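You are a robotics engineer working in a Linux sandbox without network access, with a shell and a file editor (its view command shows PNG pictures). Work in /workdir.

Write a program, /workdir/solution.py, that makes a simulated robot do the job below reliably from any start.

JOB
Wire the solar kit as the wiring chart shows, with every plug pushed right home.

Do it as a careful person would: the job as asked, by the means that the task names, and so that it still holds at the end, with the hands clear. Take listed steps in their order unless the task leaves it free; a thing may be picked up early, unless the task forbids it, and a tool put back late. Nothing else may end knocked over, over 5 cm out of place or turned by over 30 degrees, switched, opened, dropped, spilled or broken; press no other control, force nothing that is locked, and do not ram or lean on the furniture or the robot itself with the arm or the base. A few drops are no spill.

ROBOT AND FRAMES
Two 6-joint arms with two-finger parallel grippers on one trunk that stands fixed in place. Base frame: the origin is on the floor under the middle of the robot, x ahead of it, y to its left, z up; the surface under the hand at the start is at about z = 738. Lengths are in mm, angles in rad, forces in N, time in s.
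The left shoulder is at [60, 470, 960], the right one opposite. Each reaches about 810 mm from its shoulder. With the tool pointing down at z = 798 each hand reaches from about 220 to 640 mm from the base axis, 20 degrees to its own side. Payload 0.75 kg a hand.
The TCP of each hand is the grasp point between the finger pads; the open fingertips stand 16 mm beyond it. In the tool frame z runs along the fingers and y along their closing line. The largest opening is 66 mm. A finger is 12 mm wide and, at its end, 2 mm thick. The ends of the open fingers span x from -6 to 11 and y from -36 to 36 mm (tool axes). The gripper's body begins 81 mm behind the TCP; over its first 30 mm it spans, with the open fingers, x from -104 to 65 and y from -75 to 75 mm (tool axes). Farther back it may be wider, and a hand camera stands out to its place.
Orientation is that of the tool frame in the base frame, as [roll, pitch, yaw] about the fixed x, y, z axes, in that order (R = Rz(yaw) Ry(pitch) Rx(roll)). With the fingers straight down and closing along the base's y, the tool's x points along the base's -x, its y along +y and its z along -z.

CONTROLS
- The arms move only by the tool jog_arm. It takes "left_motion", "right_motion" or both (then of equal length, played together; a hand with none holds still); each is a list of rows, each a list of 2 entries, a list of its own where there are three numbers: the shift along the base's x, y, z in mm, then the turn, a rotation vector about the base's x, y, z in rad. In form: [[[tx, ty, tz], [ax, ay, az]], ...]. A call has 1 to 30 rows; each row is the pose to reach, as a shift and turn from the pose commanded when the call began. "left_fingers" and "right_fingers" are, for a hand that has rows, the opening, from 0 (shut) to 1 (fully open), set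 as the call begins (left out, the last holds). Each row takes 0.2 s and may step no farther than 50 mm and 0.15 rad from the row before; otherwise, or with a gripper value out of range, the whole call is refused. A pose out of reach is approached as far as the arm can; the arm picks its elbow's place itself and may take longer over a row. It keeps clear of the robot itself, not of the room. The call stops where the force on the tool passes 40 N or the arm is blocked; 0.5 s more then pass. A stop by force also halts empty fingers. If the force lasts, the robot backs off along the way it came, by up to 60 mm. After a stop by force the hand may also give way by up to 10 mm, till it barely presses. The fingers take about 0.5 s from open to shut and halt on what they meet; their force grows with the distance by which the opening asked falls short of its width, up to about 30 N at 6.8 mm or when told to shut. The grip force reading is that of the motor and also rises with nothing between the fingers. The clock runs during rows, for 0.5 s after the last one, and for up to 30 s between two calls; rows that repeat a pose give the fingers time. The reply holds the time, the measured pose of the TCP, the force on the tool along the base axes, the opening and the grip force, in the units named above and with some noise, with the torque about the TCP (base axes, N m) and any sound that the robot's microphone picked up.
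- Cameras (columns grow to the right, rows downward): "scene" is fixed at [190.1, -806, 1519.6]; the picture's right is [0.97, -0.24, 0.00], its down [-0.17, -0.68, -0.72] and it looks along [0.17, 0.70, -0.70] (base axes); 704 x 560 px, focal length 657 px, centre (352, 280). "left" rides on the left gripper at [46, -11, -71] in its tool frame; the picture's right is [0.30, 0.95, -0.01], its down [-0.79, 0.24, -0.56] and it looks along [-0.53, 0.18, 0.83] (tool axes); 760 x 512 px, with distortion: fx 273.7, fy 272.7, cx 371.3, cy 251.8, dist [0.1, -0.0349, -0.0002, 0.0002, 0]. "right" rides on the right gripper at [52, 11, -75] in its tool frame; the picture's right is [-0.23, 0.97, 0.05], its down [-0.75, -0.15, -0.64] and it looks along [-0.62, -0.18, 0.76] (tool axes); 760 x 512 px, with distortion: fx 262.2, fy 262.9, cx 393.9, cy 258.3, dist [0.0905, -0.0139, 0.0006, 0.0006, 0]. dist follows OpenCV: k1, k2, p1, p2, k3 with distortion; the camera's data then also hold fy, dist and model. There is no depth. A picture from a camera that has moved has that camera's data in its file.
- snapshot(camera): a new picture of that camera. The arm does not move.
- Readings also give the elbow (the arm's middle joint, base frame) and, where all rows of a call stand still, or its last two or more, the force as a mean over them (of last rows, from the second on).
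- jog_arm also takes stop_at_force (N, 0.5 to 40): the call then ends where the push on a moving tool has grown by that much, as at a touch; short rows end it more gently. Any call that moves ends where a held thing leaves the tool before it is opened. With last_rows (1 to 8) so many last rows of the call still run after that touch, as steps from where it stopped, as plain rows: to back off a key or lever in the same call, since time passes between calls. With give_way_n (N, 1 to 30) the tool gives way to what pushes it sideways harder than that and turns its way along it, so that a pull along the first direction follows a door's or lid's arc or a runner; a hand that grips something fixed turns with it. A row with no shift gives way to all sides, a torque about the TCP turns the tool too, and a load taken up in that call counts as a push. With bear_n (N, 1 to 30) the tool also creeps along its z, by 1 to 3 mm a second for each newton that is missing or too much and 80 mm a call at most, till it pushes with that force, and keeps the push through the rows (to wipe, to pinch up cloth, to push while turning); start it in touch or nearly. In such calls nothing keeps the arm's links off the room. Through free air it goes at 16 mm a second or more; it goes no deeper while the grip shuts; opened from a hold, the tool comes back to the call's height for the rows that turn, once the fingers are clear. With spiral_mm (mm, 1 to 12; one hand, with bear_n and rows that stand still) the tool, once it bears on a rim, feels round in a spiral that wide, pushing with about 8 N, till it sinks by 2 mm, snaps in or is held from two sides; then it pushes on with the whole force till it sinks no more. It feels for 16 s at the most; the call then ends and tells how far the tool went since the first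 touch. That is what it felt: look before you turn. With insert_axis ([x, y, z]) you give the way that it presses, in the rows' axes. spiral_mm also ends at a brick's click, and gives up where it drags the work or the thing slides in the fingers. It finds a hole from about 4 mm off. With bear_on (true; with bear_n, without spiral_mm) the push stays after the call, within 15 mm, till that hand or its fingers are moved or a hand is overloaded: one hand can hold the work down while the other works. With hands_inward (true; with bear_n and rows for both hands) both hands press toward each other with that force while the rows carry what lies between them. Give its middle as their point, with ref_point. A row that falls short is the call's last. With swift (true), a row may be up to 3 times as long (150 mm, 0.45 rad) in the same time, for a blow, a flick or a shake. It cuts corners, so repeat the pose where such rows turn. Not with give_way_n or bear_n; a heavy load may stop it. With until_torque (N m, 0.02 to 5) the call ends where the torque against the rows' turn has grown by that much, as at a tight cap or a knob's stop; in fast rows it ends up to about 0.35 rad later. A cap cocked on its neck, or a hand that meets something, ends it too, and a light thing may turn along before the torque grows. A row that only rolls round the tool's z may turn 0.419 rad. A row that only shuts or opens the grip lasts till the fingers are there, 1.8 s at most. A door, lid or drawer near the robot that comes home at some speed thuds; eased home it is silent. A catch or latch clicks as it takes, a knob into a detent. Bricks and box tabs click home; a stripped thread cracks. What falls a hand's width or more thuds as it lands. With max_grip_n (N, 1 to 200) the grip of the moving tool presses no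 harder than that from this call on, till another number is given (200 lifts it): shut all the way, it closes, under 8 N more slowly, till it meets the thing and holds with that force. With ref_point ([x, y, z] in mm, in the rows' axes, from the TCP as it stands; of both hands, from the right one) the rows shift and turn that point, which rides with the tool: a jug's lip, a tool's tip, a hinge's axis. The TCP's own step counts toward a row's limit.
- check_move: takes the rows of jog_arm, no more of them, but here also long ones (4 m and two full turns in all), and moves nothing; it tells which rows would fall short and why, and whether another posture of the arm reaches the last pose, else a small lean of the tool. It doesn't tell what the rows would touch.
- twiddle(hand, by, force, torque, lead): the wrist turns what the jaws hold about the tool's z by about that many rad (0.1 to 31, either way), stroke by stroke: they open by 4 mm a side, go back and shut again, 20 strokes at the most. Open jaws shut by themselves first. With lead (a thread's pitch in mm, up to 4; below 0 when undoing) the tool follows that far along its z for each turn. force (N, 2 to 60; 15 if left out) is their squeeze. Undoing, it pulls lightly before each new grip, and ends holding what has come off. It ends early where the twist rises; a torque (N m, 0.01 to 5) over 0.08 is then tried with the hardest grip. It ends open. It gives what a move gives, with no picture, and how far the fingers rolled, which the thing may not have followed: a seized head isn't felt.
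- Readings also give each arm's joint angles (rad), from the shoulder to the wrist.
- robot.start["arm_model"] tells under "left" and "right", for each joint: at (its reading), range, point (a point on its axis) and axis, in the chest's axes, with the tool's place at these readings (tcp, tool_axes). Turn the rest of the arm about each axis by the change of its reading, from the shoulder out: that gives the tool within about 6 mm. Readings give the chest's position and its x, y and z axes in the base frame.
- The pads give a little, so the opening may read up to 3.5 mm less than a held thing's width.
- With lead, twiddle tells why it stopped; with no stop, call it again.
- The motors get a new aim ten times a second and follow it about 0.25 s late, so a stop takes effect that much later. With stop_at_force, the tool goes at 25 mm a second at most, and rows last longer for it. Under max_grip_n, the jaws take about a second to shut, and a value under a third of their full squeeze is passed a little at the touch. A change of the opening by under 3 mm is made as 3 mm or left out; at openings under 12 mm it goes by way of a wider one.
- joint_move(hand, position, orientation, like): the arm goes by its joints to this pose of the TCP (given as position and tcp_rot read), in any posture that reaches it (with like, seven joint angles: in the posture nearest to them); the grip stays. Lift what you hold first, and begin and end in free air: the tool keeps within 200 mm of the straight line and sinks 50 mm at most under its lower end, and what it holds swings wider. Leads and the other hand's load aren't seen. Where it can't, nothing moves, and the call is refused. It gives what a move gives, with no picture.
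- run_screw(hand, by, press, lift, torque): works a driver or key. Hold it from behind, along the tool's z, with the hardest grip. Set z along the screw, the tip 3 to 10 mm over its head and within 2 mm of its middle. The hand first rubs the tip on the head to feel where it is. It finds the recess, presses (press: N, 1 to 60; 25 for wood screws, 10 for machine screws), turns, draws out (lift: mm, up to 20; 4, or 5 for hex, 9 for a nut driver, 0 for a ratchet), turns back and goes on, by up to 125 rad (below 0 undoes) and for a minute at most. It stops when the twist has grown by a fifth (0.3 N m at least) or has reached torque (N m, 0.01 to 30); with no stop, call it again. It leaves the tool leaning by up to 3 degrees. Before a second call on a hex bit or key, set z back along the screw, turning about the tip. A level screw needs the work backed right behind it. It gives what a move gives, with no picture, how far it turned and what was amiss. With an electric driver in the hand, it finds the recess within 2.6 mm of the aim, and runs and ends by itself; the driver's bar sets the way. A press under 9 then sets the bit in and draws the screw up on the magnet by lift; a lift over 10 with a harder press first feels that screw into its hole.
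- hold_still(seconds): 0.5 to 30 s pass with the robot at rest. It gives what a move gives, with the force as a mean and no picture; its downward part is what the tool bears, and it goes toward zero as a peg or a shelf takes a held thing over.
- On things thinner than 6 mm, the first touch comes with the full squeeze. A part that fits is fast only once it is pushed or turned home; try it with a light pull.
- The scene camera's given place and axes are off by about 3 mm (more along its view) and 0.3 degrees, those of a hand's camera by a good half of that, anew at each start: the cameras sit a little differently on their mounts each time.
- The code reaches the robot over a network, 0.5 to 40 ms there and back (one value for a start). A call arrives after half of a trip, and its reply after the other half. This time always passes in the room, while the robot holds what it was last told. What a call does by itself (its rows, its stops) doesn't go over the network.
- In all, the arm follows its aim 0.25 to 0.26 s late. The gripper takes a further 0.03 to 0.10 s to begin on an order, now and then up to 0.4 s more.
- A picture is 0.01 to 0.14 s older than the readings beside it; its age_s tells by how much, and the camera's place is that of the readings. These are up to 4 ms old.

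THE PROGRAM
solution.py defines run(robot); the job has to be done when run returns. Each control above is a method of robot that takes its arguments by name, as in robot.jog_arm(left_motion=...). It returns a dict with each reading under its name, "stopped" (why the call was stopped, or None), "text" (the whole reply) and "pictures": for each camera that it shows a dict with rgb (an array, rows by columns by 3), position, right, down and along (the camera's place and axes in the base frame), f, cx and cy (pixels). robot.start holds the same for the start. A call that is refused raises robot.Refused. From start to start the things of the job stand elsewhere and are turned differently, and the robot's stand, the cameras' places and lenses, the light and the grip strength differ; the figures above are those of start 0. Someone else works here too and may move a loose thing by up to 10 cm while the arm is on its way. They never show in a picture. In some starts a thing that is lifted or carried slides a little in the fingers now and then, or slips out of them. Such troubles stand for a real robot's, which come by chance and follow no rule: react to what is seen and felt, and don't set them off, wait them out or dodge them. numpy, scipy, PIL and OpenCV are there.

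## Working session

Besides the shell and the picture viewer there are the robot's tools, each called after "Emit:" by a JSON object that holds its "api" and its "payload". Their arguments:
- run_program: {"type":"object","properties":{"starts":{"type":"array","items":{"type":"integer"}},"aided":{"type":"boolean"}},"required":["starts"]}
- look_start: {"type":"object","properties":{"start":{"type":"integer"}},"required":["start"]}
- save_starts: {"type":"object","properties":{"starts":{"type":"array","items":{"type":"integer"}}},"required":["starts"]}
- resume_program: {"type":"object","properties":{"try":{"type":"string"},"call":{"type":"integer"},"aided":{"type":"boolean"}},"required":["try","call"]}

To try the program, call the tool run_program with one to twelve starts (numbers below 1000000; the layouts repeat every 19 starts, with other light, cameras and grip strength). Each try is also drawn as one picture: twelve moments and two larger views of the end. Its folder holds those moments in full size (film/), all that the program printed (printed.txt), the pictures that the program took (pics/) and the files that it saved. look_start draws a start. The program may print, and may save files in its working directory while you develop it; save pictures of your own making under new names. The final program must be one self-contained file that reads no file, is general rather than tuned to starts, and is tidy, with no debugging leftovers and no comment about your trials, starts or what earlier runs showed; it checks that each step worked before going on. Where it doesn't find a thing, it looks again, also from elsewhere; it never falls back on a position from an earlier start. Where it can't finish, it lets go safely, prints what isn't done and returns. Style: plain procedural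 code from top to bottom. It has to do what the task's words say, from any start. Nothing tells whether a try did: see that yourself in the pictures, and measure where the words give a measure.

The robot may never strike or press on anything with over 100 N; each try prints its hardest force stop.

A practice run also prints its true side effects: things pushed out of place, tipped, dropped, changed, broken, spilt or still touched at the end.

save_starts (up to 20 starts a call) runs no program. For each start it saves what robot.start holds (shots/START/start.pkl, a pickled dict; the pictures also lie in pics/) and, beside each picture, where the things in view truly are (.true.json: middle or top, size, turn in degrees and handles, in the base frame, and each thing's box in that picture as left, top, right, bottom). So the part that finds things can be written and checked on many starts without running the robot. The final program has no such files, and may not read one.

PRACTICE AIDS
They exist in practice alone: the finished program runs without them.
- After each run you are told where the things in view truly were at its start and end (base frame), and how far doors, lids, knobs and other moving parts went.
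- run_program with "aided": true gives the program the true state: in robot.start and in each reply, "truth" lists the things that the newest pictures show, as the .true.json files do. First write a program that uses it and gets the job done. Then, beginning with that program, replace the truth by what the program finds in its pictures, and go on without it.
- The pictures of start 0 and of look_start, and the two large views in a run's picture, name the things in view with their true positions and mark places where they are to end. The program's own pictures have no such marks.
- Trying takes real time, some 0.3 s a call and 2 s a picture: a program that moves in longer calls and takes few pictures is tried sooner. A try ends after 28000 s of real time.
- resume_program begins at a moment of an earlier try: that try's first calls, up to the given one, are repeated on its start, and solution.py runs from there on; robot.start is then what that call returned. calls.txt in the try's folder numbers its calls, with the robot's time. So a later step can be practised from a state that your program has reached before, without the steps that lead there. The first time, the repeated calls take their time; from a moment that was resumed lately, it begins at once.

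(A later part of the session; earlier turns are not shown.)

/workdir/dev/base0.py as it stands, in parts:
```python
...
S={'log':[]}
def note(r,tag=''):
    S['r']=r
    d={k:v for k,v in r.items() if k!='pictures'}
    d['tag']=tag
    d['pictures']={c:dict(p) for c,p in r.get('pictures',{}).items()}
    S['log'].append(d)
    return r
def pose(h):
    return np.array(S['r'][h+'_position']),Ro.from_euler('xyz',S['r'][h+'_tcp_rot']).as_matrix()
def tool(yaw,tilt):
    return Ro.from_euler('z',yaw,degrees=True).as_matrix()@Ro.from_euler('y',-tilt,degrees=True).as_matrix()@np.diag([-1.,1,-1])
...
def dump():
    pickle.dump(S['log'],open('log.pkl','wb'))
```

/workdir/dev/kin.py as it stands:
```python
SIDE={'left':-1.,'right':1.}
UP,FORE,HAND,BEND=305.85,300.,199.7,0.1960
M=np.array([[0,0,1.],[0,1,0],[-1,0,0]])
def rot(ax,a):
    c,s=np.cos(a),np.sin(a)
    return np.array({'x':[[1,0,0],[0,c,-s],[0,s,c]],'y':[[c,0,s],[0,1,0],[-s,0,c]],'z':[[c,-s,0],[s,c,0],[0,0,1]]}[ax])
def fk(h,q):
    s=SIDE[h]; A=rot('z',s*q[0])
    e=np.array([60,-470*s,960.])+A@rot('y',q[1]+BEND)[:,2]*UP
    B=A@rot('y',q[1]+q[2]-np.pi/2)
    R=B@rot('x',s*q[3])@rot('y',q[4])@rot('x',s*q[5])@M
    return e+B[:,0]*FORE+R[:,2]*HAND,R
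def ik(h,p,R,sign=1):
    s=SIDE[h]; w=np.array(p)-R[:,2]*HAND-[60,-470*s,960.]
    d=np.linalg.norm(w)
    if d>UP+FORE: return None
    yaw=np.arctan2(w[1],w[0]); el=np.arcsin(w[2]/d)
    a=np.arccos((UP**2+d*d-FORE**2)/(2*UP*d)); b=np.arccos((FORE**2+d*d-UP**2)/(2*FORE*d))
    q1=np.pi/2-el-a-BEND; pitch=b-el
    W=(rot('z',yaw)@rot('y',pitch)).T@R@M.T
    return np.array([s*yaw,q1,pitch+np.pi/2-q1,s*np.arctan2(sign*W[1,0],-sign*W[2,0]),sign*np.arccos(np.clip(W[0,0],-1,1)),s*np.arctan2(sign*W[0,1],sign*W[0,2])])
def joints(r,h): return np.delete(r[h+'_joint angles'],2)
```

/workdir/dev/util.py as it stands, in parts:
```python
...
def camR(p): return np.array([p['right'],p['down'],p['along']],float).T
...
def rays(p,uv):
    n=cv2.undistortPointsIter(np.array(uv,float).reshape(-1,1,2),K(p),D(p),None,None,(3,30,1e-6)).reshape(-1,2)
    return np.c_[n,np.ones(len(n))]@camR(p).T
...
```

```bash
cd /workdir; cat > dev/go.py <<'EOF'
PLAY=np.array([3.5,16,12,10,4,7])*1e-3
LAG={'left':np.zeros(6),'right':np.zeros(6)}
def jn(h): return joints(S['r'],h)
def drive(robot,h,qs,**kw):
    q0=jn(h); c0=q0+LAG[h]; p0,R0=fk(h,c0)
    rows=[]
    for c in qs:
        p,R=fk(h,c); rows.append([(p-p0).tolist(),Ro.from_matrix(R@R0.T).as_rotvec().tolist()])
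    r=note(robot.jog_arm(**{h+'_motion':rows},**kw))
    q1=jn(h)
    LAG[h]=np.clip(qs[-1]-q1,-PLAY,PLAY)
    if r['stopped'] or 'reach' in r['text']: print('STOP',r['stopped'],[l for l in r['text'].split('\n') if 'reach' in l])
    return r
def go(robot,h,p,R,sign=1,tol=1.,tries=1,step=35,**kw):
    p=np.array(p,float)
    for k in range(tries):
        q0=jn(h); p0,R0=pose(h)
        qt=ik(h,p,R,sign)
        if k: qt=qt+q0-ik(h,p0,R0,sign)
        e=qt-q0
        lag=np.where(abs(e)>0.0012,np.sign(e)*PLAY,LAG[h])
        n=1
        while True:
            qs=[q0+LAG[h]+(e+lag-LAG[h])*i/n for i in range(n+1)]
            P=[fk(h,q) for q in qs]
            if all(np.linalg.norm(a[0]-b[0])<step and Ro.from_matrix(a[1]@b[1].T).magnitude()<.14 for a,b in zip(P,P[1:])) and abs(e).max()/n<.25: break
            n+=1
        r=drive(robot,h,qs[1:]+qs[-1:],**kw)
        p1,R1=pose(h)
        print(k,h,p,'err',(p1-p).round(1),np.degrees(Ro.from_matrix(R1@R.T).as_rotvec()).round(1),'e',(e*1000).round(),'dq',((jn(h)-qt)*1000*np.sign(e)).round(),'F',r[h+'_force'])
        if np.linalg.norm(p1-p)<tol or r['stopped']: break
    return r
def snap(robot,c,tag=''):
    r=robot.snapshot(camera=c)
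    old=S['r']; note({**old,**r},tag)
    S['log'][-1]['lag']={h:LAG[h].copy() for h in LAG}
    for p in S['log'][-1]['pictures'].values():
        import cv2
        p['rgb']=cv2.imencode('.jpg',p['rgb'][...,::-1],[1,97,cv2.IMWRITE_JPEG_SAMPLING_FACTOR,cv2.IMWRITE_JPEG_SAMPLING_FACTOR_444])[1]
    return r
EOF
cat dev/base0.py dev/kin.py dev/go.py > solution.py; cat >> solution.py <<'EOF'
def run(robot):
    note(robot.start)
    np.set_printoptions(precision=3,suppress=True,linewidth=200)
    try:
        for h in SIDE: go(robot,h,[300,-SIDE[h]*480,1050],tool(0,0))
        for h in SIDE:
            s=-SIDE[h]
            for x,y,z,yaw,tilt in [(330,400,1020,0,0),(330,250,1020,0,10),(330,100,1020,0,0),(330,0,980,0,20),(380,0,900,0,35),(380,100,900,-20,35),(380,100,900,20,35),(380,200,900,0,35),(400,200,830,0,40),(400,100,830,0,40),(410,0,830,0,40),(420,0,800,0,45),(420,100,800,0,45),(420,200,800,0,45),(400,250,830,25,30),(380,300,900,-30,30),(360,400,920,-30,20),(330,450,950,0,0),(330,300,900,0,0),(330,150,900,30,0),(330,150,900,-30,0)]:
                go(robot,h,[x,s*y,z],tool(s*yaw,tilt),tries=3); snap(robot,h)
            go(robot,h,[300,s*480,1050],tool(0,0))
        snap(robot,'scene')
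    finally:
        dump()
        print(' '*1500)
EOF
```

```text
(no output)
```

Emit:
{"api": "run_program", "payload": {"starts": [0,2,9], "aided": true}}

```text
start 0: the program ran to its end; ended at 162 s after 172 calls; force stops 0; side effects: none; picture: runs/005_start0/film.png
truly, at the start (base frame, mm): yellow lead middle [305.0, -41.0, 740.0]; yellow plug middle [366.0, 77.0, 744.0], turned -40.0 degrees; yellow plug middle [409.0, 4.0, 744.0], turned -39.0 degrees; white lead middle [351.0, -279.0, 741.0]; white plug middle [476.0, -261.0, 744.0], turned -105.0 degrees; white plug middle [451.0, -357.0, 744.0], turned -105.0 degrees; blue lead middle [276.0, 271.0, 740.0]; blue plug middle [394.0, 278.0, 744.0], turned -96.0 degrees; blue plug middle [385.0, 234.0, 744.0], turned -87.0 degrees; red lead middle [297.0, -223.0, 742.0]; red plug middle [391.0, -168.0, 744.0], turned -73.0 degrees; red plug middle [414.0, -198.0, 744.0], turned -61.0 degrees
truly, at the end (base frame, mm): yellow lead middle [305.0, -41.0, 740.0]; yellow plug middle [366.0, 77.0, 744.0], turned -40.0 degrees; yellow plug middle [409.0, 4.0, 744.0], turned -39.0 degrees; white lead middle [351.0, -279.0, 741.0]; white plug middle [476.0, -261.0, 744.0], turned -105.0 degrees; white plug middle [451.0, -357.0, 744.0], turned -105.0 degrees; blue lead middle [276.0, 271.0, 740.0]; blue plug middle [394.0, 278.0, 744.0], turned -96.0 degrees; blue plug middle [385.0, 234.0, 744.0], turned -87.0 degrees; red lead middle [297.0, -223.0, 742.0]; red plug middle [391.0, -168.0, 744.0], turned -73.0 degrees; red plug middle [414.0, -198.0, 744.0], turned -61.0 degrees
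. -412.   -3.  120.  830.] dq [ 6. 16. 12. 26. 18.  9.] F [-1.7, -2.0, -0.5]
1 right [ 330. -150.  900.] err [-1.4  1.7 -1.5] [-0.4  0.  -0.2] e [ -7. -15.  13.  27. -18. -10.] dq [ -9.  -6.  -6.  -4.  -5. -12.] F [1.7, 4.0, 0.2]
2 right [ 330. -150.  900.] err [-0.5 -0.4 -0.8] [-0.1  0.2 -0.1] e [ -7.  -7.   5.   4.  -4. -12.] dq [ 2. -2. -0.  1. -1. -0.] F [1.2, 1.6, -0.6]
0 right [ 330. -150.  900.] err [ 1.4 -3.9 -0.3] [0.2 0.6 0.7] e [    1.    -2.     0.    -2.    -2. -1047.] dq [-13.   3.   5. -12.  -2.  30.] F [-0.2, -1.6, -0.5]
1 right [ 330. -150.  900.] err [ 5.1  0.7 -1.8] [ 0.2  0.  -0.2] e [ 14.   3.  -6. -11.  -1.  30.] dq [-11.  12.  11.  -2.   3.  -7.] F [-1.0, -2.4, 0.1]
2 right [ 330. -150.  900.] err [-0.1 -0.6 -0.2] [-0.3 -0.1  0.1] e [  9. -12.  12.  -3.   3.   7.] dq [ 2. -2. -2.  3.  4.  0.] F [1.2, 2.2, -1.2]
0 right [ 300. -480. 1050.] err [-3.2  6.1  4.3] [ 1.4 -0.2  0.3] e [-913. -701.  294.    3.  403. -388.] dq [-5. 13. -4. 24. 15.  2.] F [1.9, 1.0, 0.1]

start 2: the program ran to its end; ended at 156 s after 169 calls; force stops 0; side effects: none; picture: runs/005_start2/film.png
truly, at the start (base frame, mm): yellow lead middle [387.0, -58.0, 749.0]; yellow plug middle [487.0, -3.0, 752.0], turned -99.0 degrees; yellow plug middle [489.0, -37.0, 752.0], turned -35.0 degrees; white lead middle [312.0, -380.0, 749.0]; white plug middle [422.0, -441.0, 752.0], turned -168.0 degrees; white plug middle [323.0, -508.0, 752.0], turned -160.0 degrees; blue lead middle [425.0, 255.0, 749.0]; blue plug middle [554.0, 184.0, 752.0], turned -139.0 degrees; blue plug middle [452.0, 166.0, 752.0], turned -111.0 degrees; red lead middle [292.0, -258.0, 750.0]; red plug middle [404.0, -221.0, 752.0], turned -105.0 degrees; red plug middle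 [394.0, -296.0, 753.0], turned -85.0 degrees
truly, at the end (base frame, mm): yellow lead middle [387.0, -58.0, 749.0]; yellow plug middle [487.0, -3.0, 752.0], turned -99.0 degrees; yellow plug middle [489.0, -37.0, 752.0], turned -35.0 degrees; white lead middle [312.0, -380.0, 749.0]; white plug middle [422.0, -441.0, 752.0], turned -168.0 degrees; white plug middle [323.0, -508.0, 752.0], turned -160.0 degrees; blue lead middle [425.0, 255.0, 749.0]; blue plug middle [554.0, 184.0, 752.0], turned -139.0 degrees; blue plug middle [452.0, 166.0, 752.0], turned -111.0 degrees; red lead middle [292.0, -258.0, 750.0]; red plug middle [404.0, -221.0, 752.0], turned -105.0 degrees; red plug middle [394.0, -296.0, 753.0], turned -85.0 degrees
e [ 305.  295. -410.    2.  115.  832.] dq [11. 30. 29. -9. 21. 16.] F [-2.6, -2.6, -0.7]
1 right [ 330. -150.  900.] err [-0.2  4.  -4.9] [-0.7  0.1 -0. ] e [-11. -30.  28.   9. -20. -17.] dq [-10. -21. -13.  -5.  -1. -12.] F [2.5, 2.1, 0.0]
2 right [ 330. -150.  900.] err [-1.7 -0.5 -0.5] [ 0.2 -0.2  0.1] e [-10. -21.  15.   7.  -3. -13.] dq [-3.  7. 11. -2.  9. -1.] F [2.3, 3.0, -0.1]
0 right [ 330. -150.  900.] err [ 0.1 -3.  -2.9] [ 0.3  1.8 -0.3] e [   -3.     7.   -12.     0.    10. -1047.] dq [17.  7.  0.  0. 11. 23.] F [-2.1, -1.7, 0.0]
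1 right [ 330. -150.  900.] err [ 3.7 -1.1  2.7] [0.3 0.1 0.3] e [ 17.  -7.   0. -29.  -9.  25.] dq [-10.  -0.  -9.  -6.  -5. -20.] F [-0.5, -0.2, -1.6]
2 right [ 330. -150.  900.] err [-1.7 -2.  -4.8] [-0.6  0.3  0.1] e [11.  1.  8. -5. -6. 18.] dq [ 2.  4. 12.  3.  4.  1.] F [0.7, 0.8, 0.2]
0 right [ 300. -480. 1050.] err [-3.4  5.9  5.3] [ 1.2 -0.4  0. ] e [-915. -704.  281.    3.  411. -389.] dq [-7. 16. -4. 21. 15. -5.] F [1.6, 0.9, 1.4]

start 9: the program ran to its end; ended at 162 s after 171 calls; force stops 0; side effects: none; picture: runs/005_start9/film.png
truly, at the start (base frame, mm): yellow lead middle [295.0, 14.0, 742.0]; yellow plug middle [356.0, 138.0, 745.0], turned -37.0 degrees; yellow plug middle [418.0, 40.0, 745.0], turned -73.0 degrees; white lead middle [411.0, -322.0, 741.0]; white plug middle [502.0, -300.0, 745.0], turned -88.0 degrees; white plug middle [542.0, -366.0, 745.0], turned -100.0 degrees; blue lead middle [298.0, 322.0, 741.0]; blue plug middle [384.0, 389.0, 745.0], turned -105.0 degrees; blue plug middle [399.0, 349.0, 745.0], turned -39.0 degrees; red lead middle [301.0, -29.0, 741.0]; red plug middle [427.0, -36.0, 745.0], turned -116.0 degrees; red plug middle [383.0, -126.0, 745.0], turned -116.0 degrees
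truly, at the end (base frame, mm): yellow lead middle [295.0, 14.0, 742.0]; yellow plug middle [356.0, 138.0, 745.0], turned -37.0 degrees; yellow plug middle [418.0, 40.0, 745.0], turned -73.0 degrees; white lead middle [411.0, -322.0, 741.0]; white plug middle [502.0, -300.0, 745.0], turned -88.0 degrees; white plug middle [542.0, -366.0, 745.0], turned -100.0 degrees; blue lead middle [298.0, 322.0, 741.0]; blue plug middle [384.0, 389.0, 745.0], turned -105.0 degrees; blue plug middle [399.0, 349.0, 745.0], turned -39.0 degrees; red lead middle [301.0, -29.0, 741.0]; red plug middle [427.0, -36.0, 745.0], turned -116.0 degrees; red plug middle [383.0, -126.0, 745.0], turned -116.0 degrees
306.  286. -409.    0.  120.  832.] dq [ 8.  9.  3. -0. 11. 14.] F [-2.3, -2.5, -0.8]
1 right [ 330. -150.  900.] err [-1.4  1.1 -0.4] [-0.2  0.4  0. ] e [ -8. -10.   5.  18. -10. -16.] dq [-3. -5. -5.  4. -4. -3.] F [1.3, 1.9, -0.4]
2 right [ 330. -150.  900.] err [ 1.2 -1.3 -0.2] [-0.5 -0.4  0.3] e [-3. -4.  5. -3. -7. -1.] dq [-1. -0. -2. 10. -4. -1.] F [2.2, 3.7, -1.1]
0 right [ 330. -150.  900.] err [-2.  -0.5  0. ] [ 0.6  1.2 -0.5] e [   -1.     0.     0.    10.    -2. -1049.] dq [ 8. -2.  4. 24. -4.  9.] F [0.2, 0.6, -1.0]
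1 right [ 330. -150.  900.] err [ 2.9  1.  -4.1] [ 0.1  0.5 -0.1] e [  8.   2.  -4. -25.  -3.   9.] dq [ -8.  18.  12. -11.   1. -11.] F [-3.1, -3.0, -0.7]
2 right [ 330. -150.  900.] err [ 2.4 -0.1 -1. ] [-0.1  0.2 -0.1] e [  8. -16.  10.  -9.   2.  10.] dq [-4. -5. -7. -1.  2. -3.] F [3.2, 2.8, -1.1]
0 right [ 300. -480. 1050.] err [-2.4  4.6  5.3] [-0.  -0.1  0.4] e [-908. -706.  301.   -2.  404. -384.] dq [-19.   9.  -9.  -0.  16. -12.] F [2.0, 0.7, 1.0]
```

```bash
cd /workdir; ls runs; head -60 runs/005_start0/printed.txt | sed 's/  */ /g'
```

```text
003_start0
004_start0
005_start0
005_start2
005_start9
0 left [ 300. 480. 1050.] err [-2.5 -1. 7.5] [-1.3 -0.2 -0.1] e [-1129. -895. 1074. -0. -203. -1124.] dq [ 16. 11. -16. 0. -25. 19.] F [0.5, 0.0, 1.2]
0 right [ 300. -480. 1050.] err [-2.5 0.8 4.1] [ 0.8 -0.4 0.4] e [-721. -409. 576. 0. -186. -721.] dq [ 9. 13. -2. 0. -9. 16.] F [2.3, -0.4, 1.1]
0 left [ 330. 400. 1020.] err [ 2.5 1.3 -1.7] [ 0.3 -0.1 -0.3] e [ 313. 149. -4. -24. -144. 315.] dq [-4. 8. 3. 5. 4. -8.] F [-2.0, 1.1, -0.7]
1 left [ 330. 400. 1020.] err [-2.6 -0.7 1.4] [-0.5 0.1 0.3] e [ 3. -7. 1. 6. 7. 7.] dq [0. 9. 6. 8. 3. 2.] F [2.6, -0.2, 0.4]
2 left [ 330. 400. 1020.] err [ 0.7 0.8 -2.7] [0.4 0.2 0. ] e [ 2. 9. -3. -9. -5. -2.] dq [ 0. 7. -1. 7. 5. -2.] F [-1.6, 0.8, -0.7]
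0 left [ 330. 250. 1020.] err [ 2.2 0. -2.3] [ 1. -0.5 -0.3] e [ 497. 135. -136. -117. -130. 524.] dq [ 5. 10. 3. 19. 1. 5.] F [-1.7, 0.8, -0.9]
1 left [ 330. 250. 1020.] err [-2.5 -0.1 0.6] [ 0. -0. -0.3] e [ -6. -10. 2. 19. 2. -5.] dq [-6. 4. 5. -0. 1. 1.] F [1.7, -2.0, 0.5]
2 left [ 330. 250. 1020.] err [ 1.5 -0.6 -4.1] [ 0.2 0.2 -0.3] e [-6. 6. -5. 1. -2. -0.] dq [ 1. 8. -3. -1. 6. 5.] F [-1.4, 1.0, -0.7]
0 left [ 330. 100. 1020.] err [ 2.6 0.2 -5.6] [0.6 0. 0.3] e [ 190. 448. -614. 124. 286. 167.] dq [-3. 11. -1. -5. -4. 2.] F [-1.7, 3.3, -1.6]
1 left [ 330. 100. 1020.] err [ 0.8 -0.5 -1.3] [ 0.3 0.2 -0. ] e [ 2. -12. -0. 6. 4. -4.] dq [ -0. -10. 10. -1. 7. -1.] F [-0.6, 0.0, -1.4]
2 left [ 330. 100. 1020.] err [-0.4 -0.2 1. ] [-0.3 -0.2 0. ] e [ 0. -8. 8. 1. -6. 1.] dq [ 2. 6. 4. 1. 6. -1.] F [2.0, -3.2, 1.1]
0 left [330. 0. 980.] err [ 1. 1.1 -3. ] [ 0.6 -0.7 -0.8] e [ 224. 227. -188. -327. -165. 262.] dq [ 3. -2. -15. 14. 12. -7.] F [-1.8, 4.3, -0.7]
1 left [330. 0. 980.] err [-0.2 -2. -0.7] [-0. -0.2 0.4] e [ -2. 2. -17. 14. 13. 7.] dq [-2. 7. 9. -3. 5. 10.] F [-1.3, 4.3, 0.1]
2 left [330. 0. 980.] err [-2.5 -0.9 -0.5] [-0.2 0.3 0. ] e [-4. -8. 11. 5. -4. -9.] dq [-4. 3. 5. 4. 5. -2.] F [2.2, -5.4, 1.3]
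0 left [380. 0. 900.] err [ 0.7 1.9 -3.1] [ 0.5 -0.5 -0.4] e [ -9. 88. 201. -326. -328. 227.] dq [-0. 0. 15. 13. 11. 2.] F [1.0, -0.6, 1.9]
1 left [380. 0. 900.] err [-0.7 1.8 -4.2] [0.2 0.1 0. ] e [ -0. -0. -15. 16. 9. -6.] dq [ -0. -0. -13. -6. -7. -9.] F [-1.8, 2.2, -0.9]
2 left [380. 0. 900.] err [ 0. -0.1 0.8] [ 0.1 0.1 -0. ] e [ 0. -0. -13. 3. 8. -7.] dq [-0. -0. 4. 4. 6. 5.] F [-2.2, 3.7, -0.7]
0 left [380. 100. 900.] err [ 1.4 3.5 10. ] [-0.6 -0.2 -0.3] e [-159. -360. 619. -41. -484. -271.] dq [ 10. 28. 7. -22. 3. 34.] F [1.5, -2.5, -0.4]
1 left [380. 100. 900.] err [4.1 2.4 8.5] [-0.4 -0.6 -0. ] e [ 10. 29. -8. -21. 2. 32.] dq [-10. -18. 0. -6. 3. -17.] F [-1.6, 2.3, 0.3]
2 left [380. 100. 900.] err [ 0.8 -0.8 0.9] [-0.1 -0.1 -0.3] e [10. 17. 1. -4. -2. 17.] dq [-2. -2. -3. -2. 3. -8.] F [-1.5, 2.6, 1.0]
0 left [380. 100. 900.] err [ 0.4 -1.1 -0.6] [ 0.7 -1.2 0.1] e [ 94. 194. -315. -5. 543. 608.] dq [ 9. 9. 4. 25. 9. 19.] F [-1.2, 2.7, 0.0]
1 left [380. 100. 900.] err [-3.3 0. -2. ] [ 0.1 -0.3 0.3] e [ -9. -10. 5. 25. -10. -19.] dq [ -9. -3. 7. -7. -3. -19.] F [0.9, -2.9, -1.7]
2 left [380. 100. 900.] err [-1.9 -2.1 0.1] [ 0.1 0. -0.3] e [ -8. -1. -8. 7. -1. -19.] dq [-5. -1. 3. 1. -1. 2.] F [0.1, 0.1, -1.5]
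0 left [380. 200. 900.] err [2.4 2.1 4.3] [-0.2 -0. -0.2] e [-178. -340. 541. -132. -446. -239.] dq [ 11. 13. -1. -15. 3. 30.] F [1.7, -2.1, 0.0]
1 left [380. 200. 900.] err [ 2.7 3.6 -0.1] [ 0.5 -0.2 -0.1] e [ 11. 12. 2. -13. 2. 26.] dq [-9. -1. 3. 9. -2. -5.] F [0.6, -0.9, 0.9]
2 left [380. 200. 900.] err [ 0.2 -0.2 -0.5] [-0.3 0.2 0.4] e [10. 1. -3. 7. 2. 8.] dq [-1. 2. 6. 10. 3. 1.] F [-1.5, 1.2, 0.2]
0 left [400. 200. 830.] err [-4.3 -0.1 0.5] [-0.1 0.2 -0.8] e [ -14. 207. 49. -474. -125. 492.] dq [ -5. -11. 14. 1. 9. -5.] F [0.0, -1.4, 1.7]
1 left [400. 200. 830.] err [-2.6 0.4 -2.2] [0.1 0.7 0.6] e [ -5. 11. -15. 7. 9. -2.] dq [-3. 1. 1. 23. 3. 9.] F [-1.7, 1.8, 0.0]
2 left [400. 200. 830.] err [-1.4 1. 1.3] [ 0.2 -0.1 -0.3] e [ -3. -3. 1. -26. -3. 12.] dq [-2. 6. 8. 4. -2. -0.] F [1.4, -1.9, -2.0]
0 left [400. 100. 830.] err [ 1.2 3.1 -3.7] [0.2 0.4 0.6] e [ 143. 195. -364. 263. 158. -187.] dq [-6. 6. 1. 10. 0. 3.] F [-1.1, 2.3, 1.1]
1 left [400. 100. 830.] err [ 2.9 -0.9 2.2] [-0.2 -0.3 -0.5] e [ 6. -7. 1. -7. -1. 0.] dq [-6. 2. -2. 9. 7. -3.] F [-0.1, -0.8, -1.9]
2 left [400. 100. 830.] err [-3.3 3.5 -6.3] [0.5 0.4 0.5] e [6. 3. 2. 7. 9. 5.] dq [ 3. 6. 11. -2. 1. 16.] F [0.5, -1.4, 1.1]
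0 left [410. 0. 830.] err [ -4.7 -0. -10.9] [ 0.3 0.4 -0.2] e [ 76. 250. -512. 194. 198. -228.] dq [ 6. 15. -10. -4. -9. -16.] F [-0.7, 2.8, 0.3]
1 left [410. 0. 830.] err [-3.7 -1.3 -4.7] [ 1. 0.5 -0.2] e [ -7. -14. -10. 4. 11. -16.] dq [ -9. -13. 11. 10. 11. 17.] F [-0.4, -0.9, -1.3]
2 left [410. 0. 830.] err [ 0.9 -0.6 1.5] [ 0.5 -0.3 -0.5] e [ -7. -13. 13. -11. -15. 16.] dq [ 0. 1. -6. 1. -5. -14.] F [1.6, -3.8, -0.7]
0 left [420. 0. 800.] err [ 2. 2.6 -2.2] [-0.1 0. 0.3] e [ 4. 76. 13. -162. -43. 173.] dq [-6. 2. 4. 2. 4. 5.] F [1.2, -1.2, 1.5]
1 left [420. 0. 800.] err [-0.2 -0.2 -1.4] [-0.3 0.2 0.4] e [ 5. -1. -6. 5. 6. -8.] dq [-0. -1. 1. 4. -3. -8.] F [-1.7, 2.6, 0.8]
2 left [420. 0. 800.] err [0.3 1.3 0.7] [ 0.6 -0.2 -0.4] e [ 0. -3. 2. -4. 1. -7.] dq [-0. 2. 7. 8. 1. 7.] F [2.2, -3.1, -1.5]
0 left [420. 100. 800.] err [-3. -3. 4.9] [-0.3 -0.1 -0.7] e [ -97. -224. 470. -250. -179. 278.] dq [-7. 13. 7. -4. 3. -7.] F [0.6, -3.2, -0.9]
1 left [420. 100. 800.] err [ 0.1 -0.6 3.1] [-0.5 -0.4 -0.2] e [-7. 14. -6. -2. 3. 6.] dq [-0. -9. -6. 14. -4. 13.] F [-0.8, 0.6, 0.4]
2 left [420. 100. 800.] err [0.1 0.4 0.9] [-0.2 0. 0.6] e [ -1. 8. -7. 16. 4. -17.] dq [-1. -1. 2. 3. 4. -6.] F [-2.1, 1.7, 0.8]
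0 left [420. 200. 800.] err [ 0.8 -0.5 4.6] [-0.2 -0.2 -0.1] e [-147. -162. 358. -364. -121. 295.] dq [ 2. 13. 1. -6. 3. -14.] F [0.9, -1.7, -1.8]
1 left [420. 200. 800.] err [-0.6 1.4 -0.1] [-0.2 0.2 0.2] e [ 1. 12. -1. -7. 1. 12.] dq [-1. -3. -7. -0. -2. 8.] F [-0.4, 0.4, 1.8]
2 left [420. 200. 800.] err [ 0.8 -0.3 0.8] [-0.3 0.2 0.3] e [ 3. 3. -5. 2. 4. -5.] dq [-3. -1. 6. 12. -4. 9.] F [-1.1, 2.2, 0.1]
0 left [400. 250. 830.] err [ 2.6 -4. 6.7] [-0.2 -0.8 0.9] e [ -78. -138. -63. 800. 157. -474.] dq [-7. 5. 19. 3. 21. -9.] F [-0.2, 0.8, -2.2]
1 left [400. 250. 830.] err [ 2.7 -0.5 1.3] [ 0.5 -0.4 -0.8] e [ -7. 4. 19. -3. -22. -12.] dq [-0. 4. -5. 14. -4. 5.] F [0.3, -0.4, 0.6]
2 left [400. 250. 830.] err [ 0.2 -0.7 2.7] [-0.4 -0.3 0.2] e [ 0. -2. 5. 14. -2. 7.] dq [-0. 8. -0. 1. 1. 3.] F [2.1, -2.1, -2.0]
0 left [380. 300. 900.] err [ 2.2 -2.5 5.2] [-1.5 0.8 0.4] e [ -335. -430. 308. 854. -378. -1948.] dq [ 12. 3. -18. 73. -25. 61.] F [1.4, -0.8, -0.9]
1 left [380. 300. 900.] err [ 0.1 2.9 -4.5] [ 0.3 1. -0.1] e [ 12. 3. 19. -72. -24. 56.] dq [-12. 13. -3. -25. -9. -29.] F [1.1, 0.3, 0.5]
2 left [380. 300. 900.] err [-0.8 -1.1 1.6] [-0.1 -0.3 0.1] e [ 13. -13. 2. -29. -9. 38.] dq [ 4. 6. 1. 9. 0. 12.] F [1.9, -1.3, -0.2]
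0 left [360. 400. 920.] err [-2.7 -4.3 1.8] [-0.8 -0.1 -0.1] e [-332. -135. 3. 138. 341. -415.] dq [-7. 10. 6. 17. 3. 4.] F [1.5, -1.0, -1.3]
1 left [360. 400. 920.] err [ 1.7 0.7 -1.6] [ 0.1 -0. 0.3] e [ -8. 12. -6. -18. -1. 3.] dq [0. 7. 3. 3. 8. 8.] F [-2.1, 0.6, 0.3]
2 left [360. 400. 920.] err [ 0.4 -2.2 2.9] [-0.8 -0.3 0.3] e [ 1. -8. 1. 2. 8. -5.] dq [-1. 8. 1. 19. 2. 7.] F [1.8, -1.0, 0.1]
0 left [330. 450. 950.] err [1.5 0.2 0.7] [ 0.8 -0.1 0.3] e [ -73. 26. -175. -213. 470. 585.] dq [-8. 2. 5. 14. 2. 19.] F [-1.5, -0.2, -0.6]
1 left [330. 450. 950.] err [0.1 0. 3.9] [-0. -0.8 0.7] e [ -9. -3. 6. 15. -2. -20.] dq [ -2. 14. -1. -3. -2. -14.] F [1.6, -1.0, 0.4]
2 left [330. 450. 950.] err [-0.7 0. -1.2] [-0.2 0.1 0.1] e [ -0. 14. 0. 1. -0. -13.] dq [3. 1. 4. 6. 2. 2.] F [0.3, 0.0, 1.6]
0 left [330. 300. 900.] err [ 3.9 4.1 -1.2] [ 1. -0.6 0. ] e [ 490. 232. -74. -5. -162. 490.] dq [-3. 6. 3. 24. 2. 7.] F [-1.1, 2.1, -0.1]
1 left [330. 300. 900.] err [-2.3 1.9 2.8] [ 0. -0.3 0.1] e [ 4. -6. 2. 25. 3. -9.] dq [-1. 17. 10. -3. 2. -4.] F [3.0, -0.9, -0.2]
2 left [330. 300. 900.] err [ 0.3 -0.2 0.2] [ 0.1 -0.1 0. ] e [-1. 16. -9. 4. -3. -4.] dq [-3. 1. 1. -4. -1. -4.] F [-1.9, -0.1, 0.6]
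0 left [330. 150. 900.] err [-0.4 0.1 -3.1] [ 1.2 0.4 -0.3] e [ 306. 290. -407. 2. 117. 830.] dq [ 4. 14. 10. -9. 16. 2.] F [-1.9, 1.6, -0.2]
```

```bash
cd /workdir/dev; cat >> util.py <<'EOF'
exec(open('/workdir/dev/kin.py').read())
def views(run):
    L=pickle.load(open(f'/workdir/runs/{run}/log.pkl','rb')); V=[]
    for d in L:
        for c,p in d['pictures'].items():
            p=dict(p); p['cam']=c; p['d']=d
            if p['rgb'].ndim<3: p['rgb']=cv2.imdecode(p['rgb'],1)[...,::-1].copy()
            V.append(p)
    return V
EOF
cat > sfm.py <<'EOF'
from util import *
import sys
def skew(v):
    z=np.zeros(len(v)); return np.stack([z,-v[:,2],v[:,1],v[:,2],z,-v[:,0],-v[:,1],v[:,0],z],1).reshape(-1,3,3)
run=sys.argv[1]
V=views(run)
V=[v for v in V if v['cam']!='scene']+[v for v in V if v['cam']=='scene'][-1:]
sift=cv2.SIFT_create(2500,contrastThreshold=.015)
mask={}
for h in SIDE:
    st=np.array([cv2.GaussianBlur(v['rgb'].max(2),(0,0),2) for v in V if v['cam']==h])
    mask[h]=cv2.erode((np.percentile(st,90,axis=0)>85).astype(np.uint8),np.ones((11,11)))
for v in V:
    k,v['des']=sift.detectAndCompute(cv2.cvtColor(v['rgb'],cv2.COLOR_RGB2GRAY),mask.get(v['cam']))
    v['des']=np.sqrt(v['des']/v['des'].sum(1,keepdims=True))
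    v['uv']=np.array([a.pt for a in k])-.25; v['n']=(rays(v,v['uv'])@np.linalg.inv(camR(v).T))[:,:2]
par={}
def find(a):
    while par.setdefault(a,a)!=a: a=par[a]
    return a
for i,a in enumerate(V):
    for j,b in enumerate(V[:i]):
        s=a['des']@b['des'].T; o=np.argpartition(-s,1,axis=1)[:,:2]; d=np.sqrt(np.maximum(2-2*np.take_along_axis(s,o,1),0))
        g=np.where((d[:,0]<.75*d[:,1])&(s.argmax(0)[o[:,0]]==np.arange(len(o))))[0]
        if len(g)<15: continue
        E,m=cv2.findEssentialMat(a['n'][g],b['n'][o[g,0]],np.eye(3),cv2.RANSAC,.999,.004)
        if m is None or m.sum()<15: continue
        for k in g[m.ravel()>0]: par[find((i,k))]=find((j,o[k,0]))
T={}
for a in list(par): T.setdefault(find(a),[]).append(a)
T=[t for t in T.values() if len(t)>=3 and len({a[0] for a in t})==len(t)]
R0=np.array([Ro.from_matrix(camR(v)).as_matrix() for v in V]); C0=np.array([v['position'] for v in V],float)
R=R0.copy();C=C0.copy()
def tri():
    X=[];T2=[]
    for t in T:
        d=np.array([R[i]@np.r_[V[i]['n'][k],1] for i,k in t]); d/=np.linalg.norm(d,axis=1)[:,None]
        A=np.eye(3)-d[:,:,None]*d[:,None]; c=C[[i for i,k in t]]
        if np.linalg.eigvalsh(A.sum(0))[0]<.02: continue
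        x=np.linalg.solve(A.sum(0),np.einsum('nij,nj->i',A,c))
        dep=((x-c)*d).sum(1)
        if dep.min()>40 and dep.max()<2000 and (np.linalg.norm(np.einsum('nij,nj->ni',A,x-c),axis=1)/dep).max()<.15: X.append(x);T2.append(t)
    return np.array(X),T2
import scipy.sparse as sp
for outer in range(2):
    X,T2=tri()
    ci=np.array([i for t in T2 for i,k in t]); pi=np.array([n for n,t in enumerate(T2) for a in t]); ob=np.array([V[i]['n'][k] for t in T2 for i,k in t])
    f=np.array([v['f'] for v in V])[ci]; N=len(V)
    pw=np.tile([1/.05]*3+[1/10]*3,(N,1))*.3; pw[-1]=[1/.005]*3+[1/3]*3; pw=pw.ravel()**2*.1
    for it in range(30):
        Y=np.einsum('nji,nj->ni',R[ci],X[pi]-C[ci]); r=(Y[:,:2]/Y[:,2:]-ob)*f[:,None]
        Jp=np.zeros((len(Y),2,3)); Jp[:,0,0]=Jp[:,1,1]=1/Y[:,2]; Jp[:,:,2]=-Y[:,:2]/Y[:,2:]**2; Jp*=f[:,None,None]
        sc=max(.7,20*.7**it) if outer==0 else .7
        w=1/np.sqrt(1+(r**2).sum(1)/sc**2)*(Y[:,2]>20)
        JX=Jp@R[ci].transpose(0,2,1)*w[:,None,None]; JC=np.concatenate([JX@skew(X[pi]-C[ci]),-JX],2); rw=r*w[:,None]
        A=sp.bsr_matrix((JC,ci,np.arange(len(ci)+1)),shape=(2*len(ci),6*N)).tocsr(); B=sp.bsr_matrix((JX,pi,np.arange(len(ci)+1)),shape=(2*len(ci),3*len(X))).tocsr()
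        H=np.zeros((len(X),3,3)); np.add.at(H,pi,JX.transpose(0,2,1)@JX); Hi=sp.bsr_matrix((np.linalg.inv(H+1e-5*np.eye(3)),np.arange(len(X)),np.arange(len(X)+1))).tocsr()
        W=A.T@B; e=np.c_[Ro.from_matrix(R@R0.transpose(0,2,1)).as_rotvec(),C-C0].ravel()
        gc=A.T@rw.ravel()+pw*e; gx=B.T@rw.ravel()
        dc=-np.linalg.solve((A.T@A-W@Hi@W.T).toarray()+np.diag(pw),gc-W@(Hi@gx)); dx=-Hi@(gx+W.T@dc)
        dc=dc.reshape(-1,6); R=Ro.from_rotvec(dc[:,:3]).as_matrix()@R; C=C+dc[:,3:]; X=X+dx.reshape(-1,3)
    print(len(X),np.median(np.linalg.norm(r,axis=1)))
good=np.linalg.norm(r,axis=1)<1.5
out=[]
for i,v in enumerate(V):
    h=v['cam']; dR=R[i]@R0[i].T
    if h=='scene': print(h,good[ci==i].sum(),np.degrees(Ro.from_matrix(dR).as_rotvec()),C[i]-C0[i]);continue
    p=np.array(v['d'][h+'_position']);Rt=Ro.from_euler('xyz',v['d'][h+'_tcp_rot']).as_matrix()
    pt=C[i]+dR@(p-C0[i])
    print(h[0],good[ci==i].sum(),p.round(),joints(v['d'],h).round(2),'rot',np.degrees(Ro.from_matrix(dR).as_rotvec()).round(1),'tool',np.degrees(Rt.T@Ro.from_matrix(dR).as_rotvec()).round(1),'tcp',(pt-p).round(1))
    out.append(dict(h=h,q=joints(v['d'],h),p=p,R=Rt,pt=pt,Rt=dR@Rt,n=good[ci==i].sum(),lag=v['d'].get('lag',{h:np.zeros(6)})[h]))
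zt=[t for t in V[0]['d']['truth'] if 'plug' in t['name']][0]['foot_top_z'][0]
s=(abs(X[:,2]-zt)<25)&(X[:,0]<700)&(abs(X[:,1])<600)
from scipy.optimize import least_squares
print('table',zt,least_squares(lambda a:a[0]+a[1]*(X[s,0]-400)+a[2]*X[s,1]-X[s,2],[zt,0,0],loss='cauchy').x)
pickle.dump(dict(out=out,R=R,C=C,X=X),open(f'sfm_{run}.pkl','wb'))
EOF
time python3 sfm.py 005_start0 | sed 's/  */ /g'
```

```text
1516 0.2916507354655862
1526 0.29259608646878205
r 309 [ 339. -245. 1099.] [ 0.68 0.02 1.42 -0. 1.72 0.68] rot [2.3 0.9 3.6] tool [-2.2 0.8 -3.6] tcp [-0.2 3. 1.6]
l 217 [ 287. 37. 1038.] [1.09 0.5 0.92 0. 1.74 1.08] rot [-2.2 0.5 0.6] tool [ 2.2 0.5 -0.6] tcp [-4.9 -1.8 2.8]
l 57 [ 331. 401. 1017.] [ 0.26 -0.25 1.98 -0.01 1.41 0.26] rot [-1.7 -1.5 1. ] tool [ 1.7 -1.5 -1. ] tcp [1.5 1.2 2.9]
l 97 [ 332. 249. 1016.] [ 0.75 -0.1 1.84 -0.12 1.28 0.77] rot [-2.4 -0. 0.8] tool [ 2.3 -0. -1.2] tcp [-1.3 -0.6 3.6]
l 190 [ 330. 100. 1021.] [0.94 0.34 1.23 0. 1.56 0.94] rot [-2.2 0.1 0.8] tool [ 2.2 0.1 -0.8] tcp [-3.5 -2.2 2.9]
l 291 [328. -1. 980.] [ 1.17 0.56 1.05 -0.32 1.39 1.2 ] rot [-2.4 0.8 0.3] tool [ 2.2 0.8 -1.1] tcp [-6.6 -1.8 1. ]
l 307 [380. -0. 901.] [ 1.16 0.65 1.25 -0.64 1.07 1.42] rot [-2.4 1. 0.2] tool [ 1.8 1. -1.6] tcp [-7.5 -1. -1.7]
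l 228 [381. 99. 901.] [ 1. 0.29 1.86 -0.68 0.58 1.14] rot [-2.6 0.9 0.7] tool [ 1.8 -0.1 -2.1] tcp [-6.7 0.5 0.8]
l 86 [378. 98. 900.] [ 1.1 0.49 1.55 -0.68 1.13 1.75] rot [-2.3 1. 0.4] tool [ 1.3 1.7 -1.4] tcp [-6.9 -2.1 -2.3]
l 88 [380. 200. 900.] [ 0.92 0.15 2.08 -0.8 0.68 1.51] rot [-2.4 0.7 0.7] tool [ 1.6 0.7 -2. ] tcp [-7. -1. -0.8]
l 37 [399. 201. 831.] [ 0.91 0.35 2.14 -1.28 0.56 2. ] rot [-2.2 1.4 0.8] tool [ 1.2 1.4 -2.1] tcp [-8.4 1.4 -2.9]
l 125 [397. 104. 824.] [ 1.05 0.55 1.78 -1.02 0.72 1.83] rot [-2.3 1.4 0.6] tool [ 1.4 1.4 -2. ] tcp [-8.3 0.3 -3. ]
l 208 [411. -1. 832.] [ 1.13 0.8 1.27 -0.82 0.92 1.58] rot [-2.3 1.3 0.3] tool [ 1.6 1.2 -1.7] tcp [-8. -0.3 -2.8]
l 144 [420. 1. 801.] [ 1.13 0.87 1.29 -0.99 0.88 1.75] rot [-2.3 1.5 0.3] tool [ 1.4 1.5 -1.8] tcp [-8.4 0.2 -3.8]
l 74 [420. 100. 801.] [ 1.04 0.65 1.76 -1.23 0.7 2.03] rot [-2.1 1.6 0.7] tool [ 0.9 1.7 -2. ] tcp [-9. 1.1 -4.3]
l 16 [421. 200. 801.] [ 0.89 0.48 2.11 -1.58 0.58 2.31] rot [-1.8 1.8 1.1] tool [ 0.5 1.8 -2. ] tcp [-9. 2.6 -4.4]
l 32 [400. 249. 833.] [ 0.81 0.34 2.05 -0.78 0.74 1.84] rot [-2.1 -0. 0.8] tool [ 1.2 0.9 -1.6] tcp [-5.8 -1.9 -2.7]
l 72 [379. 299. 902.] [ 0.48 -0.1 2.36 0.06 0.36 -0.09] rot [-1.9 -1.1 1.8] tool [ 0.1 -1.9 -2.1] tcp [0.3 4.5 4.4]
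l 53 [360. 398. 923.] [ 0.15 -0.24 2.36 0.21 0.7 -0.51] rot [-1.1 -1.7 2.2] tool [-0.7 -2. -2.1] tcp [2.4 6.9 4.8]
l 26 [329. 450. 949.] [ 0.07 -0.22 2.19 0. 1.17 0.07] rot [-1.3 -2.7 1.3] tool [ 1.4 -2.7 -1.3] tcp [0.1 3.1 1.6]
l 87 [330. 300. 900.] [ 0.56 0.02 2.11 -0. 1.01 0.56] rot [-1.9 -0.9 1.6] tool [ 1.9 -0.9 -1.6] tcp [ 0. -0.1 3. ]
l 89 [329. 150. 899.] [ 0.87 0.31 1.71 -0. 1.13 1.39] rot [-2.1 0.1 1.5] tool [ 1.7 1.2 -1.5] tcp [-1.7 -3.3 3.1]
l 156 [331. 149. 903.] [0.87 0.3 1.7 0. 1.13 0.34] rot [-2.2 -0.3 1.4] tool [ 1.8 -1.3 -1.4] tcp [-2.6 -0.6 2.2]
r 144 [ 329. -401. 1017.] [ 0.26 -0.25 1.98 -0.01 1.42 0.26] rot [2.1 0.2 3.2] tool [-2.1 0.1 -3.2] tcp [ 0.2 4.6 -0.5]
r 320 [ 329. -250. 1016.] [ 0.75 -0.1 1.85 -0.12 1.28 0.78] rot [1.5 1. 3.1] tool [-2. 1. -2.8] tcp [-0.5 4.7 1.3]
r 342 [ 335. -100. 1021.] [ 0.94 0.35 1.23 -0.02 1.56 0.94] rot [2. 1.3 3.3] tool [-2.1 1.3 -3.3] tcp [-0.3 4.3 2.6]
r 292 [333. -1. 981.] [ 1.16 0.57 1.04 -0.34 1.4 1.19] rot [0.5 1.7 3. ] tool [-1.6 1.6 -2.7] tcp [-0. 4.1 2.6]
r 246 [382. 1. 903.] [ 1.16 0.65 1.24 -0.64 1.07 1.42] rot [-0.5 1.5 2.2] tool [-0.9 1.5 -2.1] tcp [0.1 3.8 0.9]
r 210 [381. -99. 901.] [ 1. 0.3 1.86 -0.69 0.59 1.16] rot [-0.2 0.4 1.9] tool [-1. 0.5 -1.6] tcp [0.1 3.7 1.2]
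r 248 [ 380. -102. 899.] [ 1.09 0.48 1.55 -0.68 1.12 1.75] rot [-0.4 2.1 2. ] tool [-0.2 1.8 -2.3] tcp [-0.6 4.1 -0.9]
r 280 [ 380. -200. 900.] [ 0.92 0.14 2.09 -0.82 0.68 1.52] rot [-0.5 1. 1.8] tool [-0.7 0.9 -1.7] tcp [-0.3 3.8 -1. ]
r 231 [ 399. -199. 830.] [ 0.91 0.35 2.13 -1.27 0.55 2. ] rot [-0.9 0.7 1.4] tool [-0.2 0.7 -1.6] tcp [-0.1 3.5 -1.4]
r 231 [ 400. -100. 830.] [ 1.05 0.54 1.78 -1.02 0.71 1.81] rot [-0.8 1. 1.5] tool [-0.3 1. -1.7] tcp [ 0. 4. -0.6]
r 205 [410. -0. 830.] [ 1.13 0.8 1.27 -0.82 0.92 1.59] rot [-0.8 1.4 1.8] tool [-0.5 1.4 -1.9] tcp [-0.1 4.3 0.8]
r 140 [419. 3. 802.] [ 1.14 0.88 1.27 -0.98 0.89 1.75] rot [-1. 1.4 1.5] tool [-0.3 1.4 -1.8] tcp [-0.4 3.9 0. ]
r 174 [421. -98. 802.] [ 1.04 0.65 1.75 -1.23 0.7 2.02] rot [-1.2 0.9 1.2] tool [-0. 0.9 -1.7] tcp [ 0.3 3.4 -1. ]
r 143 [ 421. -202. 801.] [ 0.89 0.48 2.11 -1.59 0.59 2.32] rot [-1.3 0.5 1. ] tool [ 0.2 0.5 -1.6] tcp [ 0.4 2.9 -1.6]
r 64 [ 402. -251. 830.] [ 0.81 0.35 2.04 -0.78 0.74 1.84] rot [-0.1 1.6 1.8] tool [-0.3 1.4 -2. ] tcp [-0.8 4.8 -2. ]
r 174 [ 381. -300. 902.] [ 0.47 -0.1 2.35 0.07 0.36 -0.1 ] rot [ 0.1 -0.5 2.1] tool [-0.9 -0.5 -1.9] tcp [0.7 3.1 0.2]
r 183 [ 361. -400. 922.] [ 0.15 -0.24 2.36 0.2 0.7 -0.5 ] rot [ 0.6 -0.6 2.5] tool [-1.1 -0.9 -2.3] tcp [ 0.8 3.2 -0. ]
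r 80 [ 328. -450. 946.] [ 0.07 -0.21 2.19 0. 1.18 0.07] rot [ 1.8 -0.1 2.9] tool [-1.8 -0.1 -2.9] tcp [ 1.2 4.9 -0.9]
r 142 [ 328. -300. 897.] [0.56 0.02 2.12 0. 1.01 0.56] rot [2. 0.6 2.7] tool [-2. 0.6 -2.7] tcp [0.4 6.2 0.2]
r 131 [ 330. -150. 899.] [0.87 0.31 1.7 0. 1.13 1.39] rot [2. 1.1 2.8] tool [-1.2 1.9 -2.8] tcp [0.8 6.4 2. ]
r 166 [ 330. -151. 900.] [ 0.87 0.31 1.7 -0. 1.13 0.35] rot [2.1 1.2 2.8] tool [-2.5 -0. -2.8] tcp [-0.2 6.9 2. ]
scene 109 [-0.055 -0.09 -0.181] [ 0.745 -0.303 -0.425]
table 738.0 [736.814 -0.001 0.003]
real	1m20.143s
user	2m14.274s
sys	0m2.574s
```

```bash
cd /workdir/dev; export OMP_NUM_THREADS=1 OPENBLAS_NUM_THREADS=1; (python3 sfm.py 005_start2 > sfm2.txt &  python3 sfm.py 005_start9 > sfm9.txt; wait); tail -2 sfm2.txt; tail -2 sfm9.txt
cat > fitk.py <<'EOF'
from util import *
from scipy.optimize import least_squares
def grav(h,q):
    def U(q):
        p,R=fk(h,q); w=p-R[:,2]*HAND; e=UP*np.cos(q[1]+BEND)
        return (1.0*e+.6*w[2]+.8*(w+R[:,2]*90)[2])/1000*9.8
    return np.array([(U(q+np.eye(6)[i]*1e-4)-U(q))/1e-4 for i in range(6)])
def model(h,o,a):
    g=o['g']
    q=o['qq']+a[:6]/1000+np.r_[0,a[6:10]*g[1:5],0]/1000+a[22:28]*o['lag']/[3.5,16,12,10,4,7]+np.r_[0,0,0,a[28:30]*np.tanh(g[3:5]/.05),0]/1000
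    p,R=fk(h,q)
    p=p+R@a[10:13]; R=R@Ro.from_rotvec(a[13:16]/1000).as_matrix()
    B=Ro.from_rotvec(a[16:19]/1000).as_matrix(); s=np.array([60,-470*SIDE[h],960])
    return s+B@(p-s)*(1+a[30]/1000)+a[19:22],B@R
sets={'off':range(6),'off+tool':list(range(6))+[10,11,12,19,20,21],'off+tool6':list(range(6))+[10,11,12,13,14,19,20,21],'off+sag+tool':list(range(13))+[19,20,21],'+toolrot':list(range(15))+[19,20,21],'+base':range(22),'+gsign':list(range(22))+[28,29,30],'all':range(31)}
for run in ('005_start0','005_start2','005_start9'):
  out=pickle.load(open(f'sfm_{run}.pkl','rb'))['out']
  for h in SIDE:
    O=[o for o in out if o['h']==h and o['n']>40]
    for o in O: o['qq']=ik(h,o['p'],o['R']);o['g']=grav(h,o['qq'])
    print(run,h,len(O))
    for name,idx in sets.items():
        idx=list(idx)
        def res(x):
            a=np.zeros(31);a[idx]=x;r=[]
            for o in O:
                p,R=model(h,o,a); r+=list(p-o['pt'])+list(Ro.from_matrix(R@o['Rt'].T).as_rotvec()*200)
            return np.r_[r,x*.02]
        s=least_squares(res,np.zeros(len(idx))); r=s.fun[:6*len(O)].reshape(-1,6)
        print('  ',name,'rms mm %.2f deg %.2f'%(np.sqrt((r[:,:3]**2).sum(1).mean()),np.degrees(np.sqrt((r[:,3:]**2).sum(1).mean())/200)),s.x.round().astype(int) if name in('off+sag+tool','+toolrot','all') else '')
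EOF
python3 fitk.py | sed 's/  */ /g'
```

```text
scene 152 [-0.048  0.116  0.113] [-1.087  0.086 -0.205]
table 746.0 [746.409   0.007  -0.004]
scene 110 [-0.064 -0.007 -0.027] [ 0.075 -0.198 -0.134]
table 739.0 [742.086   0.01    0.   ]
005_start0 left 18
 off rms mm 4.54 deg 0.28 
 off+tool rms mm 0.72 deg 0.22 
 off+tool6 rms mm 0.58 deg 0.15 
 off+sag+tool rms mm 0.67 deg 0.20 [ -4 12 -13 24 -31 10 1 -1 -8 5 3 -1 -3 -3 7 1]
 +toolrot rms mm 0.57 deg 0.15 [ -3 6 -8 25 -32 11 0 0 4 3 3 -1 -3 -5 4 -3 8 -1]
 +base rms mm 0.51 deg 0.14 
 +gsign rms mm 0.49 deg 0.13 
 all rms mm 0.48 deg 0.13 [ -2 4 -11 25 -32 5 0 -1 6 3 3 -1 -3 -5 1 -5 0 4 2 -4 8 0 0 0 0 0 -1 0 0 0 2]
005_start0 right 22
 off rms mm 2.70 deg 0.47 
 off+tool rms mm 1.93 deg 0.44 
 off+tool6 rms mm 1.22 deg 0.28 
 off+sag+tool rms mm 1.58 deg 0.38 [-11 10 -17 33 -5 -72 2 -2 -9 -22 0 1 -2 -1 2 -3]
 +toolrot rms mm 1.14 deg 0.28 [-12 -5 -8 25 3 -69 1 1 1 0 0 1 -5 -8 13 -2 3 -10]
 +base rms mm 0.37 deg 0.06 
 +gsign rms mm 0.33 deg 0.06 
 all rms mm 0.32 deg 0.06 [ -6 -8 -12 23 4 -35 0 0 4 3 0 1 -2 -3 0 -35 7 15 -6 -3 2 -5 0 0 0 0 0 0 -1 0 2]
005_start2 left 16
 off rms mm 2.13 deg 0.17 
 off+tool rms mm 0.98 deg 0.16 
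 off+tool6 rms mm 0.97 deg 0.15 
 off+sag+tool rms mm 0.88 deg 0.17 [ -6 -1 -15 19 24 -71 0 -3 6 5 2 -1 -1 5 -2 -4]
 +toolrot rms mm 0.84 deg 0.16 [ -6 2 -17 22 22 -71 1 -4 6 2 2 -1 0 -2 -3 5 -2 -2]
 +base rms mm 0.85 deg 0.15 
 +gsign rms mm 0.64 deg 0.14 
 all rms mm 0.64 deg 0.14 [ -3 6 -9 18 22 -35 0 -1 0 -2 3 -1 1 -3 0 35 -6 -4 3 7 -3 -3 0 0 0 0 0 -1 0 0 -6]
005_start2 right 22
 off rms mm 2.32 deg 0.38 
 off+tool rms mm 0.69 deg 0.11 
 off+tool6 rms mm 0.69 deg 0.10 
 off+sag+tool rms mm 0.55 deg 0.12 [-10 -15 0 51 10 48 0 -2 5 2 0 -1 -3 6 -3 -5]
 +toolrot rms mm 0.55 deg 0.11 [-10 -13 -1 50 10 48 0 -2 2 2 0 -1 -3 -1 -1 6 -3 -5]
 +base rms mm 0.55 deg 0.11 
 +gsign rms mm 0.39 deg 0.09 
 all rms mm 0.36 deg 0.09 [-5 -8 1 47 10 24 0 0 0 0 0 -1 -2 0 1 24 5 -3 -5 6 -3 -4 0 0 0 0 0 0 0 1 -5]
005_start9 left 21
 off rms mm 1.57 deg 0.29 
 off+tool rms mm 1.17 deg 0.29 
 off+tool6 rms mm 0.87 deg 0.14 
 off+sag+tool rms mm 0.93 deg 0.23 [-18 -15 -3 59 10 -20 -1 0 21 11 -1 0 -3 2 -2 -4]
 +toolrot rms mm 0.75 deg 0.16 [-19 -2 -10 62 7 -22 0 -2 5 1 -1 0 -1 1 -9 2 -2 1]
 +base rms mm 0.68 deg 0.11 
 +gsign rms mm 0.50 deg 0.09 
 all rms mm 0.49 deg 0.09 [ -9 7 -6 59 6 -11 0 0 1 2 0 0 -1 0 -1 11 -7 -12 9 3 -3 -2 0 0 0 0 0 0 0 0 -5]
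005_start9 right 21
 off rms mm 2.57 deg 0.81 
 off+tool rms mm 1.98 deg 0.40 
 off+tool6 rms mm 1.26 deg 0.23 
 off+sag+tool rms mm 1.59 deg 0.32 [ 0 -23 9 -2 -35 4 -2 1 20 22 -2 -2 1 -6 0 -5]
 +toolrot rms mm 1.13 deg 0.24 [ 0 -3 -1 4 -42 1 0 -2 1 2 -2 -1 4 2 -15 -6 -1 3]
 +base rms mm 0.93 deg 0.14 
 +gsign rms mm 0.63 deg 0.12 
 all rms mm 0.58 deg 0.12 [ 0 4 0 2 -42 1 0 0 3 -1 -1 -1 3 0 -5 1 -1 -10 0 -5 0 0 0 0 -1 1 0 0 -1 0 -7]
```

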